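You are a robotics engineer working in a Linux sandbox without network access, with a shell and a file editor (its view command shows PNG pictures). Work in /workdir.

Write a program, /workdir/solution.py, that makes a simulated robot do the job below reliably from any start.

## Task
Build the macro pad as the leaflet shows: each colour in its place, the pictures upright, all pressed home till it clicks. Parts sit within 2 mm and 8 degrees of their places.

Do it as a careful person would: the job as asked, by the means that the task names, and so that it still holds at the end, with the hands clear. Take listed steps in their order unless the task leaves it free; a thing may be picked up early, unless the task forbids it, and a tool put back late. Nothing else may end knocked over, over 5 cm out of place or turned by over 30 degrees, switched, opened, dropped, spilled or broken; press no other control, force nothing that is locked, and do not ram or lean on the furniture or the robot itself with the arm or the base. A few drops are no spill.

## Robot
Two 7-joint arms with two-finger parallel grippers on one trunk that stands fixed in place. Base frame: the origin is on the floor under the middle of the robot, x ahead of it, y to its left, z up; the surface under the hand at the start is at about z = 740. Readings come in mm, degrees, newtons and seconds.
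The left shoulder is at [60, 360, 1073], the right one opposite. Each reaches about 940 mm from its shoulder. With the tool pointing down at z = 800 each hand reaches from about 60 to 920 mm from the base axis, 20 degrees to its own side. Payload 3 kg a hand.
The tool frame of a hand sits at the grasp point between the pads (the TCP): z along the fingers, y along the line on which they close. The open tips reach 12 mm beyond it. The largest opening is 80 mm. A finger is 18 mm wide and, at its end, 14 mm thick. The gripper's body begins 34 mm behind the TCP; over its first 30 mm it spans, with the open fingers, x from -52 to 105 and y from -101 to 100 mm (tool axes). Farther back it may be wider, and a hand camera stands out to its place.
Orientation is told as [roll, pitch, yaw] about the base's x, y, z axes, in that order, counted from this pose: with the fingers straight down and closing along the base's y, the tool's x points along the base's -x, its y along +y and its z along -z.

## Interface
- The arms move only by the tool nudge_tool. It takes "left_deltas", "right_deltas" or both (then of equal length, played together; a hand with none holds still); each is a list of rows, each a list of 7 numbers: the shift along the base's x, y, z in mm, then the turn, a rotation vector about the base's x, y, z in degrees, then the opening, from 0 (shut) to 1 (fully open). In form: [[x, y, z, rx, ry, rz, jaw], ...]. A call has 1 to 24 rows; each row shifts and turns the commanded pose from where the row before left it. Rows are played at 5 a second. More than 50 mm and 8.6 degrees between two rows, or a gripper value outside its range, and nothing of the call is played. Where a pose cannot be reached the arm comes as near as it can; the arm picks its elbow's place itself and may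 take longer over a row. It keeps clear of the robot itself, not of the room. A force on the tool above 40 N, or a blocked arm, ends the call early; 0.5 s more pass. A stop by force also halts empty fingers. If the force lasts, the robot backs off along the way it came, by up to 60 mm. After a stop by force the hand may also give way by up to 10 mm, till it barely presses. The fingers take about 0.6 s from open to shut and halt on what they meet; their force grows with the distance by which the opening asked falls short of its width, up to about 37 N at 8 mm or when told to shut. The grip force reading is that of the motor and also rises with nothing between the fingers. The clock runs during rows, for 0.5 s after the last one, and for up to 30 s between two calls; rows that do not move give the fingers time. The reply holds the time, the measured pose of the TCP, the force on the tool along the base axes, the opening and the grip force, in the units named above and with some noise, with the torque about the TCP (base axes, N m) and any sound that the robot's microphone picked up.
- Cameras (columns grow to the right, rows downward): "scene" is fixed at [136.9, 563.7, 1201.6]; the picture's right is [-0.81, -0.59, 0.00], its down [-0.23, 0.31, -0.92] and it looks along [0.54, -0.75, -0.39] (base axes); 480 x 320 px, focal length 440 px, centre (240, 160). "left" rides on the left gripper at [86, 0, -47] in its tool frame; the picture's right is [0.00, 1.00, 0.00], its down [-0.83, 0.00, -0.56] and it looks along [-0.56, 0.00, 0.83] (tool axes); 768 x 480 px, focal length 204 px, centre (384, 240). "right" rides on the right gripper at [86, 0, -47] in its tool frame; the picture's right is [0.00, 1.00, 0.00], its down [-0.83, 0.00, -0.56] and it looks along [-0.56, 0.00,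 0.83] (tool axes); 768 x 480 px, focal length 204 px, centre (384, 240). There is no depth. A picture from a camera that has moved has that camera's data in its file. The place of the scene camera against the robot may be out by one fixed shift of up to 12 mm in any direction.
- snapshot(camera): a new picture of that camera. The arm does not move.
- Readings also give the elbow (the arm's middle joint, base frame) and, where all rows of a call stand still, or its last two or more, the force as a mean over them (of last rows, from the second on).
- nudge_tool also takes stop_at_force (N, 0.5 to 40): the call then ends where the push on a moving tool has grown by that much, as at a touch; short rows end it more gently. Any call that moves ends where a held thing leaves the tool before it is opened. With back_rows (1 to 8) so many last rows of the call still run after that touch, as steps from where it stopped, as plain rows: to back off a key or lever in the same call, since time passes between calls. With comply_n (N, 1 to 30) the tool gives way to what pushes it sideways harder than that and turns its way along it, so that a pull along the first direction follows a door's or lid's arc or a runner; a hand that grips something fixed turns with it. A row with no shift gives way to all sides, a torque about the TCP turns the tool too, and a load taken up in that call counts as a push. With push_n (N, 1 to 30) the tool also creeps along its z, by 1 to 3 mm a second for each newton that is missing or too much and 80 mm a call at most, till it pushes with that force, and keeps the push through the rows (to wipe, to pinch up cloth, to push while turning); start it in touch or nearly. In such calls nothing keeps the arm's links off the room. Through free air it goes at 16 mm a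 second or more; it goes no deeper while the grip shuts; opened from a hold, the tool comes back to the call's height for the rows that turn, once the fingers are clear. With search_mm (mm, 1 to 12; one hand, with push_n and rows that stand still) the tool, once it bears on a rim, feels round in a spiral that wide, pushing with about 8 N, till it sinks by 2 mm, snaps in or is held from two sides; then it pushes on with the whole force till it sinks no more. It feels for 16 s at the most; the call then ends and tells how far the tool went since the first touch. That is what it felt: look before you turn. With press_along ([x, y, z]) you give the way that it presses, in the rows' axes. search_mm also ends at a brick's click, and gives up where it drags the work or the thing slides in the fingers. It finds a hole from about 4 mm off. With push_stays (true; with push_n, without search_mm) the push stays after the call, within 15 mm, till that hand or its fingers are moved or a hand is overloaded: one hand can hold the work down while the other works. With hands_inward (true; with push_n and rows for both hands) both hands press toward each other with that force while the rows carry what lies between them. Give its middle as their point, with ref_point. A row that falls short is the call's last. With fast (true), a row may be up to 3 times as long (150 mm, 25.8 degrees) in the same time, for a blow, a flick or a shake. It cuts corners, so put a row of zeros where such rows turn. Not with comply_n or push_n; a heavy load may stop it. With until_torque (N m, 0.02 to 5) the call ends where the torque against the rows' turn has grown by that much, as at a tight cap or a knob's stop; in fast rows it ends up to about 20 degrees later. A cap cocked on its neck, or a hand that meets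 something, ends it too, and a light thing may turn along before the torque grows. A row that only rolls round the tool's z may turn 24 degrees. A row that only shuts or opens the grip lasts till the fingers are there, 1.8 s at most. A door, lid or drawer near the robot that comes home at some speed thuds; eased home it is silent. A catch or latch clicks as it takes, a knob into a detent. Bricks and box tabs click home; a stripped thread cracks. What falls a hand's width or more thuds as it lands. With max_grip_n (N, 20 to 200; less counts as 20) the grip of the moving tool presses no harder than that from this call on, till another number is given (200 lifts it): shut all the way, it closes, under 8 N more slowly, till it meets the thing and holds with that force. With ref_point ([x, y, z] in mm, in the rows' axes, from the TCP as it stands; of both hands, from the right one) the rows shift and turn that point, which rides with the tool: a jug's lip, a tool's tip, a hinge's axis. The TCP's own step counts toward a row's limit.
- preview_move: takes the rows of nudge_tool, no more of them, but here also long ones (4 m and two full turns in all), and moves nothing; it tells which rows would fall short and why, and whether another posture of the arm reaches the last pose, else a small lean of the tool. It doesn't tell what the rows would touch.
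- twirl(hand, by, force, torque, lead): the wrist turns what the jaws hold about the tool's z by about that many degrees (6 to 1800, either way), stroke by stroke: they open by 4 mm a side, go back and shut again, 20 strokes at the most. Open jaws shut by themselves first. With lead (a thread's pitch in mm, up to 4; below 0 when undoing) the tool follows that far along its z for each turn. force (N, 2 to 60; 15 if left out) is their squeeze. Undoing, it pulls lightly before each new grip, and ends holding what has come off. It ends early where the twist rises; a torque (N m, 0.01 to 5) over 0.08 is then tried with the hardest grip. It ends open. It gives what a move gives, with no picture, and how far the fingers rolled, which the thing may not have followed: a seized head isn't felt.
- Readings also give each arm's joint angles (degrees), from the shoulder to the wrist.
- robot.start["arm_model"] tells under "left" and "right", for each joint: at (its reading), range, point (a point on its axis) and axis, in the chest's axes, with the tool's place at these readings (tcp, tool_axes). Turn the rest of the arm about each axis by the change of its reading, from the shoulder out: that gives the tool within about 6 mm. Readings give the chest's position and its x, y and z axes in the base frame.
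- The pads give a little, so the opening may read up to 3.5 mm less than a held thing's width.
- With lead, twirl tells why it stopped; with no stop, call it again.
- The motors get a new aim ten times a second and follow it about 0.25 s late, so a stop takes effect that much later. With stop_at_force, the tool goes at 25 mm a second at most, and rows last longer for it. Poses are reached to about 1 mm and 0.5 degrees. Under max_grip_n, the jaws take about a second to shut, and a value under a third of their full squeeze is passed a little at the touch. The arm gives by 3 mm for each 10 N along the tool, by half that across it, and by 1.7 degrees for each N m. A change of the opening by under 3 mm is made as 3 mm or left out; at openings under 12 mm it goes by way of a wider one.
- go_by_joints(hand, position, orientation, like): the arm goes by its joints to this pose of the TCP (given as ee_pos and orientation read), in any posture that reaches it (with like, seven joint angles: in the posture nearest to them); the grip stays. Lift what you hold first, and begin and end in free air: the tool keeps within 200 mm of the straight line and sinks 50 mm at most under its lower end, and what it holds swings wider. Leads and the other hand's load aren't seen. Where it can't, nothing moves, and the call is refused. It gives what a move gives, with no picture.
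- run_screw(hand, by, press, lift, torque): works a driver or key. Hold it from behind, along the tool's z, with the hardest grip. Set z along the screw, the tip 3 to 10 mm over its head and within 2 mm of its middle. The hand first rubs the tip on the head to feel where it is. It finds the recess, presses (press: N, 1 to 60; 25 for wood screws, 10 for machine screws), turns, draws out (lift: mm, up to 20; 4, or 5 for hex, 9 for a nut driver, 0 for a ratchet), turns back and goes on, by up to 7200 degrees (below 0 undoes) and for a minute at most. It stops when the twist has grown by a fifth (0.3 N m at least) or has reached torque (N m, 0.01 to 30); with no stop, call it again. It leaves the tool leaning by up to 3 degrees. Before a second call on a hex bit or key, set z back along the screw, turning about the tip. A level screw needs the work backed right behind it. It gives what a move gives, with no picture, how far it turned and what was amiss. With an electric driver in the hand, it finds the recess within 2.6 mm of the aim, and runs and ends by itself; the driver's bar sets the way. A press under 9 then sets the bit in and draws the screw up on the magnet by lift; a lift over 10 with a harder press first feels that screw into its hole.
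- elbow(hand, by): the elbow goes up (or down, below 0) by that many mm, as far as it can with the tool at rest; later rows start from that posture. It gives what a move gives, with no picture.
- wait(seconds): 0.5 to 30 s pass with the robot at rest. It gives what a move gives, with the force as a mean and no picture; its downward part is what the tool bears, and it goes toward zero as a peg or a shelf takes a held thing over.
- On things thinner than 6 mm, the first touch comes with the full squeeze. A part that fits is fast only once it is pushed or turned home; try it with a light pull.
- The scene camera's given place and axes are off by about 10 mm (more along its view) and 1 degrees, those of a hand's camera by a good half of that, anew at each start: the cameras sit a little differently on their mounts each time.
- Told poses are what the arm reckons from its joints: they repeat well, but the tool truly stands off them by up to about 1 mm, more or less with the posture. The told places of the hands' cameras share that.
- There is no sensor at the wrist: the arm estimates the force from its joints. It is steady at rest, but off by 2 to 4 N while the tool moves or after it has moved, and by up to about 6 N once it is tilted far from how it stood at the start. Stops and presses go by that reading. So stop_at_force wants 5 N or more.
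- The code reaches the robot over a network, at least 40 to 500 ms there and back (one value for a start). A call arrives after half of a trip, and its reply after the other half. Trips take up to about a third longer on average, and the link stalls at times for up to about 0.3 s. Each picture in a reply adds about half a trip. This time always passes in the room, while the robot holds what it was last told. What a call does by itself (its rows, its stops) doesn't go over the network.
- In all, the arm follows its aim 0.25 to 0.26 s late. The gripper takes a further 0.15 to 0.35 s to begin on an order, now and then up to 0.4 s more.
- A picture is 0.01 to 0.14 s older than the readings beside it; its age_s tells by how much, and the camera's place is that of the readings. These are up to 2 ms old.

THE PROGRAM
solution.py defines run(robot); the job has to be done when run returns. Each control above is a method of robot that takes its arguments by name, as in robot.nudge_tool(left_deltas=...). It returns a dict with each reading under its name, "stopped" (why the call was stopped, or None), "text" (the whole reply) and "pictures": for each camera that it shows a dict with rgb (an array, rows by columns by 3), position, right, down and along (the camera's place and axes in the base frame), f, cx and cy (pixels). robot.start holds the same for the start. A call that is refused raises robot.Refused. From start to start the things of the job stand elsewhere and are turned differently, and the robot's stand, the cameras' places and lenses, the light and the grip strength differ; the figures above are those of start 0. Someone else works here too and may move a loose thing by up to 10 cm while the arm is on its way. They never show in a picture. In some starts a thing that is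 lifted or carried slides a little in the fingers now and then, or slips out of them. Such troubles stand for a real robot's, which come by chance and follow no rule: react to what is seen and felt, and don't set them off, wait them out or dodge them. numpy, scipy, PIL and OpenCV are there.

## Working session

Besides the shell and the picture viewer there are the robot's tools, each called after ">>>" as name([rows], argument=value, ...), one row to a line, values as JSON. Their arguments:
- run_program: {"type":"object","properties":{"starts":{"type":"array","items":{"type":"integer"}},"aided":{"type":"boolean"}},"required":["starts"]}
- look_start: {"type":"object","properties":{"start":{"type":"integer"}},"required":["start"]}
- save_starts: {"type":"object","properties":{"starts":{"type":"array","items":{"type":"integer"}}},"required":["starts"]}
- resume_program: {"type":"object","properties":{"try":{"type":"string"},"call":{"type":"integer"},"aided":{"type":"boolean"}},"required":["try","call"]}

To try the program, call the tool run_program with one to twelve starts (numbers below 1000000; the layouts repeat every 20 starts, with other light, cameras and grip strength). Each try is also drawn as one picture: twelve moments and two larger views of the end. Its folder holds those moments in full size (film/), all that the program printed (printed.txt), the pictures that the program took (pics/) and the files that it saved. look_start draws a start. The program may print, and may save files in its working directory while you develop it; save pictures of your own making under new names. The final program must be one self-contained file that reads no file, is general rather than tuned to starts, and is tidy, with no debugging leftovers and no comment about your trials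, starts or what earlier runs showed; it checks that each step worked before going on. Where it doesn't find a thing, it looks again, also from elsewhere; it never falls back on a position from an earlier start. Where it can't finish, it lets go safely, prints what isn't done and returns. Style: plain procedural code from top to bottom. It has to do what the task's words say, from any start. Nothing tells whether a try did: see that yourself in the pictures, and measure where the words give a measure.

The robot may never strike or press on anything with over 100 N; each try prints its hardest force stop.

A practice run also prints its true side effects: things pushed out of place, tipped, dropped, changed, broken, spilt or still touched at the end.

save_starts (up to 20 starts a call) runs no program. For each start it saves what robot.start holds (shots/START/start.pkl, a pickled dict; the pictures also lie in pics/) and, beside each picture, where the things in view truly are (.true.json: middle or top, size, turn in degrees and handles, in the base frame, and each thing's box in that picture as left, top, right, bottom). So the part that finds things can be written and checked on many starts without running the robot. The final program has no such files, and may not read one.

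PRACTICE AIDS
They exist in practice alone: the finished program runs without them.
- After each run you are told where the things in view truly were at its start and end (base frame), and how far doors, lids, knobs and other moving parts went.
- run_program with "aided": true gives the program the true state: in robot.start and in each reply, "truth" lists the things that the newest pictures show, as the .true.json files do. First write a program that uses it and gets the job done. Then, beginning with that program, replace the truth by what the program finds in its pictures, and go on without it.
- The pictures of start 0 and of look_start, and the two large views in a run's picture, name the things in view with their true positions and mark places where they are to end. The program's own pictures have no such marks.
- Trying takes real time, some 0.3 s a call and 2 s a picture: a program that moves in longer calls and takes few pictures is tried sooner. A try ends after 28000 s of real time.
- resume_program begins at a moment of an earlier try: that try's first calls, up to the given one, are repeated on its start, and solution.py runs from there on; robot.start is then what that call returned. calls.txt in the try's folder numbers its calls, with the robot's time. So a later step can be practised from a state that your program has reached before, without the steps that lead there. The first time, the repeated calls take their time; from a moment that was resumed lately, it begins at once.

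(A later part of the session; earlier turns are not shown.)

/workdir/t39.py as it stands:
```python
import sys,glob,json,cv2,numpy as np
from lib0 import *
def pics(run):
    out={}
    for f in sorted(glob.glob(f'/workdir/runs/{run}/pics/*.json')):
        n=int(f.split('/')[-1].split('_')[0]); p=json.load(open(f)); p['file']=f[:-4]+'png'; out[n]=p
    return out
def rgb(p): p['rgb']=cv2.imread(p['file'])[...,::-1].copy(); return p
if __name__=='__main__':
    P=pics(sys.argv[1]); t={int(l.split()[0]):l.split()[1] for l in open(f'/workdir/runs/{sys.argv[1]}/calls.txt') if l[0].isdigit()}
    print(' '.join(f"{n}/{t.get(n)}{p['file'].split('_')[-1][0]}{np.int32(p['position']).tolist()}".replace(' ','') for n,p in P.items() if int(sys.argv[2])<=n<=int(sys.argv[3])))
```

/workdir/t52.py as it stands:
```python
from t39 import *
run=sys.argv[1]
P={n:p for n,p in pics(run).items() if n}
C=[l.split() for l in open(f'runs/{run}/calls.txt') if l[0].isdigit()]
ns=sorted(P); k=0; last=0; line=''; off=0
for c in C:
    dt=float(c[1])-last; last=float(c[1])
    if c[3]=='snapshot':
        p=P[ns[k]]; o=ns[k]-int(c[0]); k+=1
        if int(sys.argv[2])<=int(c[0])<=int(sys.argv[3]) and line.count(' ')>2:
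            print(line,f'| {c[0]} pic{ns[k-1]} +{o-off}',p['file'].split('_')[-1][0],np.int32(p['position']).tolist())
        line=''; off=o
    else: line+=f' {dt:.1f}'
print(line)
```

```bash
cd /workdir; echo 28357; python3 t52.py 074_start28357 150 1200 | cut -c1-170 | tail -100
```

```text
28357
 2.5 3.1 2.4 | 202 pic237 +0 l [431, 313, 924]
 5.5 0.7 1.0 3.0 | 222 pic259 +1 r [433, -196, 925]
 4.1 5.4 1.4 | 275 pic315 +0 r [355, -150, 815]
 7.5 5.4 0.8 | 297 pic339 +1 l [658, 93, 872]
 3.3 2.2 1.6 1.5 1.4 1.6 2.2 1.8 2.5 1.4 1.4 1.8 1.6 | 349 pic393 +0 l [588, 100, 874]
 4.0 1.5 2.0 1.8 1.6 1.3 1.5 1.5 1.6 1.4 1.6 2.0 | 364 pic409 +1 l [658, 297, 871]
 3.2 2.2 1.6 1.8 1.3 1.6 3.2 1.8 2.6 1.7 1.4 1.8 1.5 | 384 pic430 +1 l [666, 102, 879]
 4.4 1.6 2.0 1.8 1.5 1.4 1.4 1.3 1.4 1.4 2.0 1.3 1.6 5.0 | 401 pic448 +1 l [572, -107, 845]
 3.0 2.2 1.5 1.6 1.4 1.6 5.5 2.2 2.4 2.2 1.3 1.4 1.6 2.0 5.4 1.7 | 420 pic468 +1 l [506, 120, 846]
 3.3 2.2 1.7 1.6 1.3 1.6 2.2 1.8 2.7 1.1 1.6 1.8 1.8 1.6 | 442 pic491 +1 l [611, 17, 868]
 2.4 1.5 2.0 1.8 1.6 1.4 1.1 1.4 1.6 2.3 | 455 pic504 +0 l [721, 52, 838]
 2.4 2.2 1.6 1.5 1.4 1.6 3.9 2.2 2.1 1.1 1.4 1.6 1.8 1.8 | 472 pic522 +1 l [446, 120, 845]
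 3.0 2.2 1.6 2.3 1.3 1.6 2.2 1.8 2.5 1.2 1.4 1.8 1.6 1.5 | 493 pic543 +0 l [582, 97, 868]
 2.4 1.6 2.0 1.7 1.6 1.4 1.2 1.3 1.6 5.4 1.2 | 507 pic558 +1 l [729, 66, 854]
 5.0 2.2 1.6 1.5 1.4 1.6 3.8 1.8 2.6 1.4 1.4 1.7 1.6 1.6 | 528 pic580 +1 l [681, 118, 868]
 2.4 1.6 2.0 1.8 1.5 1.4 1.2 1.4 1.5 3.2 | 541 pic593 +0 l [546, 92, 854]
 4.1 2.1 1.6 1.8 1.4 1.6 2.7 1.8 2.6 1.2 1.3 1.8 2.0 1.6 | 562 pic615 +1 l [619, 137, 868]
 2.3 1.6 1.9 1.8 1.6 1.0 1.3 1.6 3.2 | 574 pic627 +0 l [526, 4, 853]
 4.0 2.2 1.6 1.7 1.4 1.6 3.0 1.8 2.6 1.4 1.4 1.8 1.7 1.6 | 595 pic649 +1 l [603, 147, 869]
 2.1 1.5 2.0 1.8 1.6 1.4 1.1 1.4 1.6 4.3 | 608 pic662 +0 l [492, 39, 844]
 2.5 2.2 1.5 1.6 1.4 1.6 4.4 2.2 2.3 1.2 1.4 1.6 1.7 1.9 | 625 pic680 +1 l [435, 28, 845]
 2.5 2.2 1.5 1.8 1.4 1.6 3.0 2.4 2.4 1.3 1.4 1.6 1.9 2.5 | 642 pic697 +0 l [435, 28, 845]
 2.2 2.2 1.6 1.8 1.3 1.6 2.1 2.4 2.2 1.3 1.4 1.6 2.0 3.0 | 659 pic715 +1 l [428, -8, 846]
 3.2 2.1 1.6 1.6 1.4 1.6 2.1 1.8 2.6 1.2 1.4 1.7 2.2 1.6 | 680 pic736 +0 l [563, 111, 869]
 2.2 1.7 2.0 1.7 1.6 1.4 1.2 1.3 1.6 3.9 3.1 | 694 pic751 +1 r [646, -223, 850]
 3.0 2.2 1.5 1.6 1.4 1.6 4.4 2.3 2.4 1.2 1.3 1.6 2.2 5.4 1.2 | 712 pic769 +0 r [512, -39, 842]
 4.0 2.2 1.6 1.7 1.4 1.6 3.0 1.8 2.6 1.4 1.3 1.8 1.8 1.6 | 734 pic792 +1 r [612, 94, 879]
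 2.3 1.6 2.0 1.8 1.5 1.4 1.4 1.4 1.6 1.4 1.6 5.5 0.7 | 750 pic808 +0 r [674, -110, 851]
 5.9 0.8 2.2 1.6 1.8 1.3 2.1 1.9 1.4 1.7 1.0 4.8 | 786 pic845 +1 r [439, -194, 925]
 5.5 1.2 1.0 2.3 | 805 pic864 +0 l [438, 317, 925]
 6.4 1.0 4.2 | 824 pic884 +1 r [635, -196, 847]
 2.9 2.2 1.6 1.7 1.4 1.6 3.8 2.4 2.3 1.4 1.4 1.6 2.0 4.2 4.2 | 846 pic906 +0 l [520, 29, 844]
 3.3 2.3 1.6 1.6 1.3 1.7 5.5 1.9 2.4 2.2 1.4 1.4 1.6 2.0 4.3 | 864 pic925 +1 l [428, -12, 842]
 2.8 2.1 1.6 1.8 1.3 1.6 2.2 1.8 2.5 1.2 1.4 1.9 1.8 1.5 | 902 pic963 +0 l [643, 97, 878]
 2.4 1.6 2.0 1.7 1.6 1.4 1.4 1.4 1.5 1.4 1.6 5.5 3.2 | 918 pic980 +1 r [719, -235, 841]
 2.8 2.2 1.6 1.7 1.4 1.6 5.4 0.8 2.4 2.2 1.1 1.4 1.6 2.2 2.5 | 936 pic998 +0 r [521, -28, 842]
 3.9 2.2 1.6 1.3 2.3 1.4 1.5 1.8 1.0 3.6 | 953 pic1015 +0 r [433, -183, 925]
 5.5 1.1 1.0 2.4 | 973 pic1036 +0 l [430, 327, 925]
 4.4 2.1 1.6 1.6 1.4 1.5 3.0 1.8 2.5 1.2 1.4 1.7 1.8 1.6 | 1015 pic1078 +0 l [682, 116, 879]
 2.2 1.6 1.9 1.8 1.6 1.4 1.4 1.3 1.7 1.3 1.6 3.1 | 1030 pic1094 +1 l [522, 177, 850]
 3.9 2.2 1.6 1.6 1.3 1.6 1.8 1.8 2.5 1.2 1.4 1.8 2.4 1.5 | 1051 pic1115 +0 l [619, 136, 879]
 2.2 1.6 2.0 1.8 1.5 1.4 1.4 1.3 1.6 1.4 1.6 2.6 | 1066 pic1130 +0 l [548, -119, 817]
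 3.4 2.1 1.6 1.8 1.4 1.5 3.6 1.8 2.6 1.2 1.4 1.7 2.2 1.6 | 1087 pic1152 +1 l [681, 148, 879]
 2.3 1.5 2.0 1.8 1.6 1.4 1.3 1.4 1.6 1.4 1.5 2.5 | 1102 pic1167 +0 l [604, -37, 850]
 3.0 2.1 1.6 1.6 1.4 1.6 3.2 1.7 2.6 1.4 1.4 1.8 2.1 1.6 | 1123 pic1188 +0 l [562, 109, 879]
 2.2 1.6 2.0 1.8 1.6 1.4 1.4 1.4 1.5 1.4 1.6 3.0 | 1138 pic1203 +0 l [719, 182, 813]
 3.5 2.2 1.6 1.8 1.3 1.6 3.8 1.8 2.6 1.5 1.4 1.8 2.2 1.5 | 1159 pic1225 +0 l [646, 71, 882]
 3.6 1.6 1.9 1.8 1.6 1.4 1.4 1.3 1.6 1.4 1.6 3.8
```

```bash
cd /workdir; cmp solution.py sol_v6.py && cmp solution.py runs/074_start33447/solution.py && cmp solution.py runs/073_start11003/solution.py && echo same; grep -c slipped runs/07[34]_*/printed.txt | awk -F: '{s+=$2; n+=($2>0)} END{print s" slips in "n" of "NR}'; grep -l 'is built' runs/07[34]_*/printed.txt | wc -l; grep -n 'open(\|truth\|pickle\|imwrite\|imread\|print(' solution.py
```

```text
same
15 slips in 11 of 24
24
779:            print(f'The {job.load.name} slipped out of the fingers and has to be found again.')
1480:        print('The robot refused a move:', refusal)
1483:    print('Not done: ' + ', '.join(missing) if missing else 'The macro pad is built, with every part pressed home.')
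```

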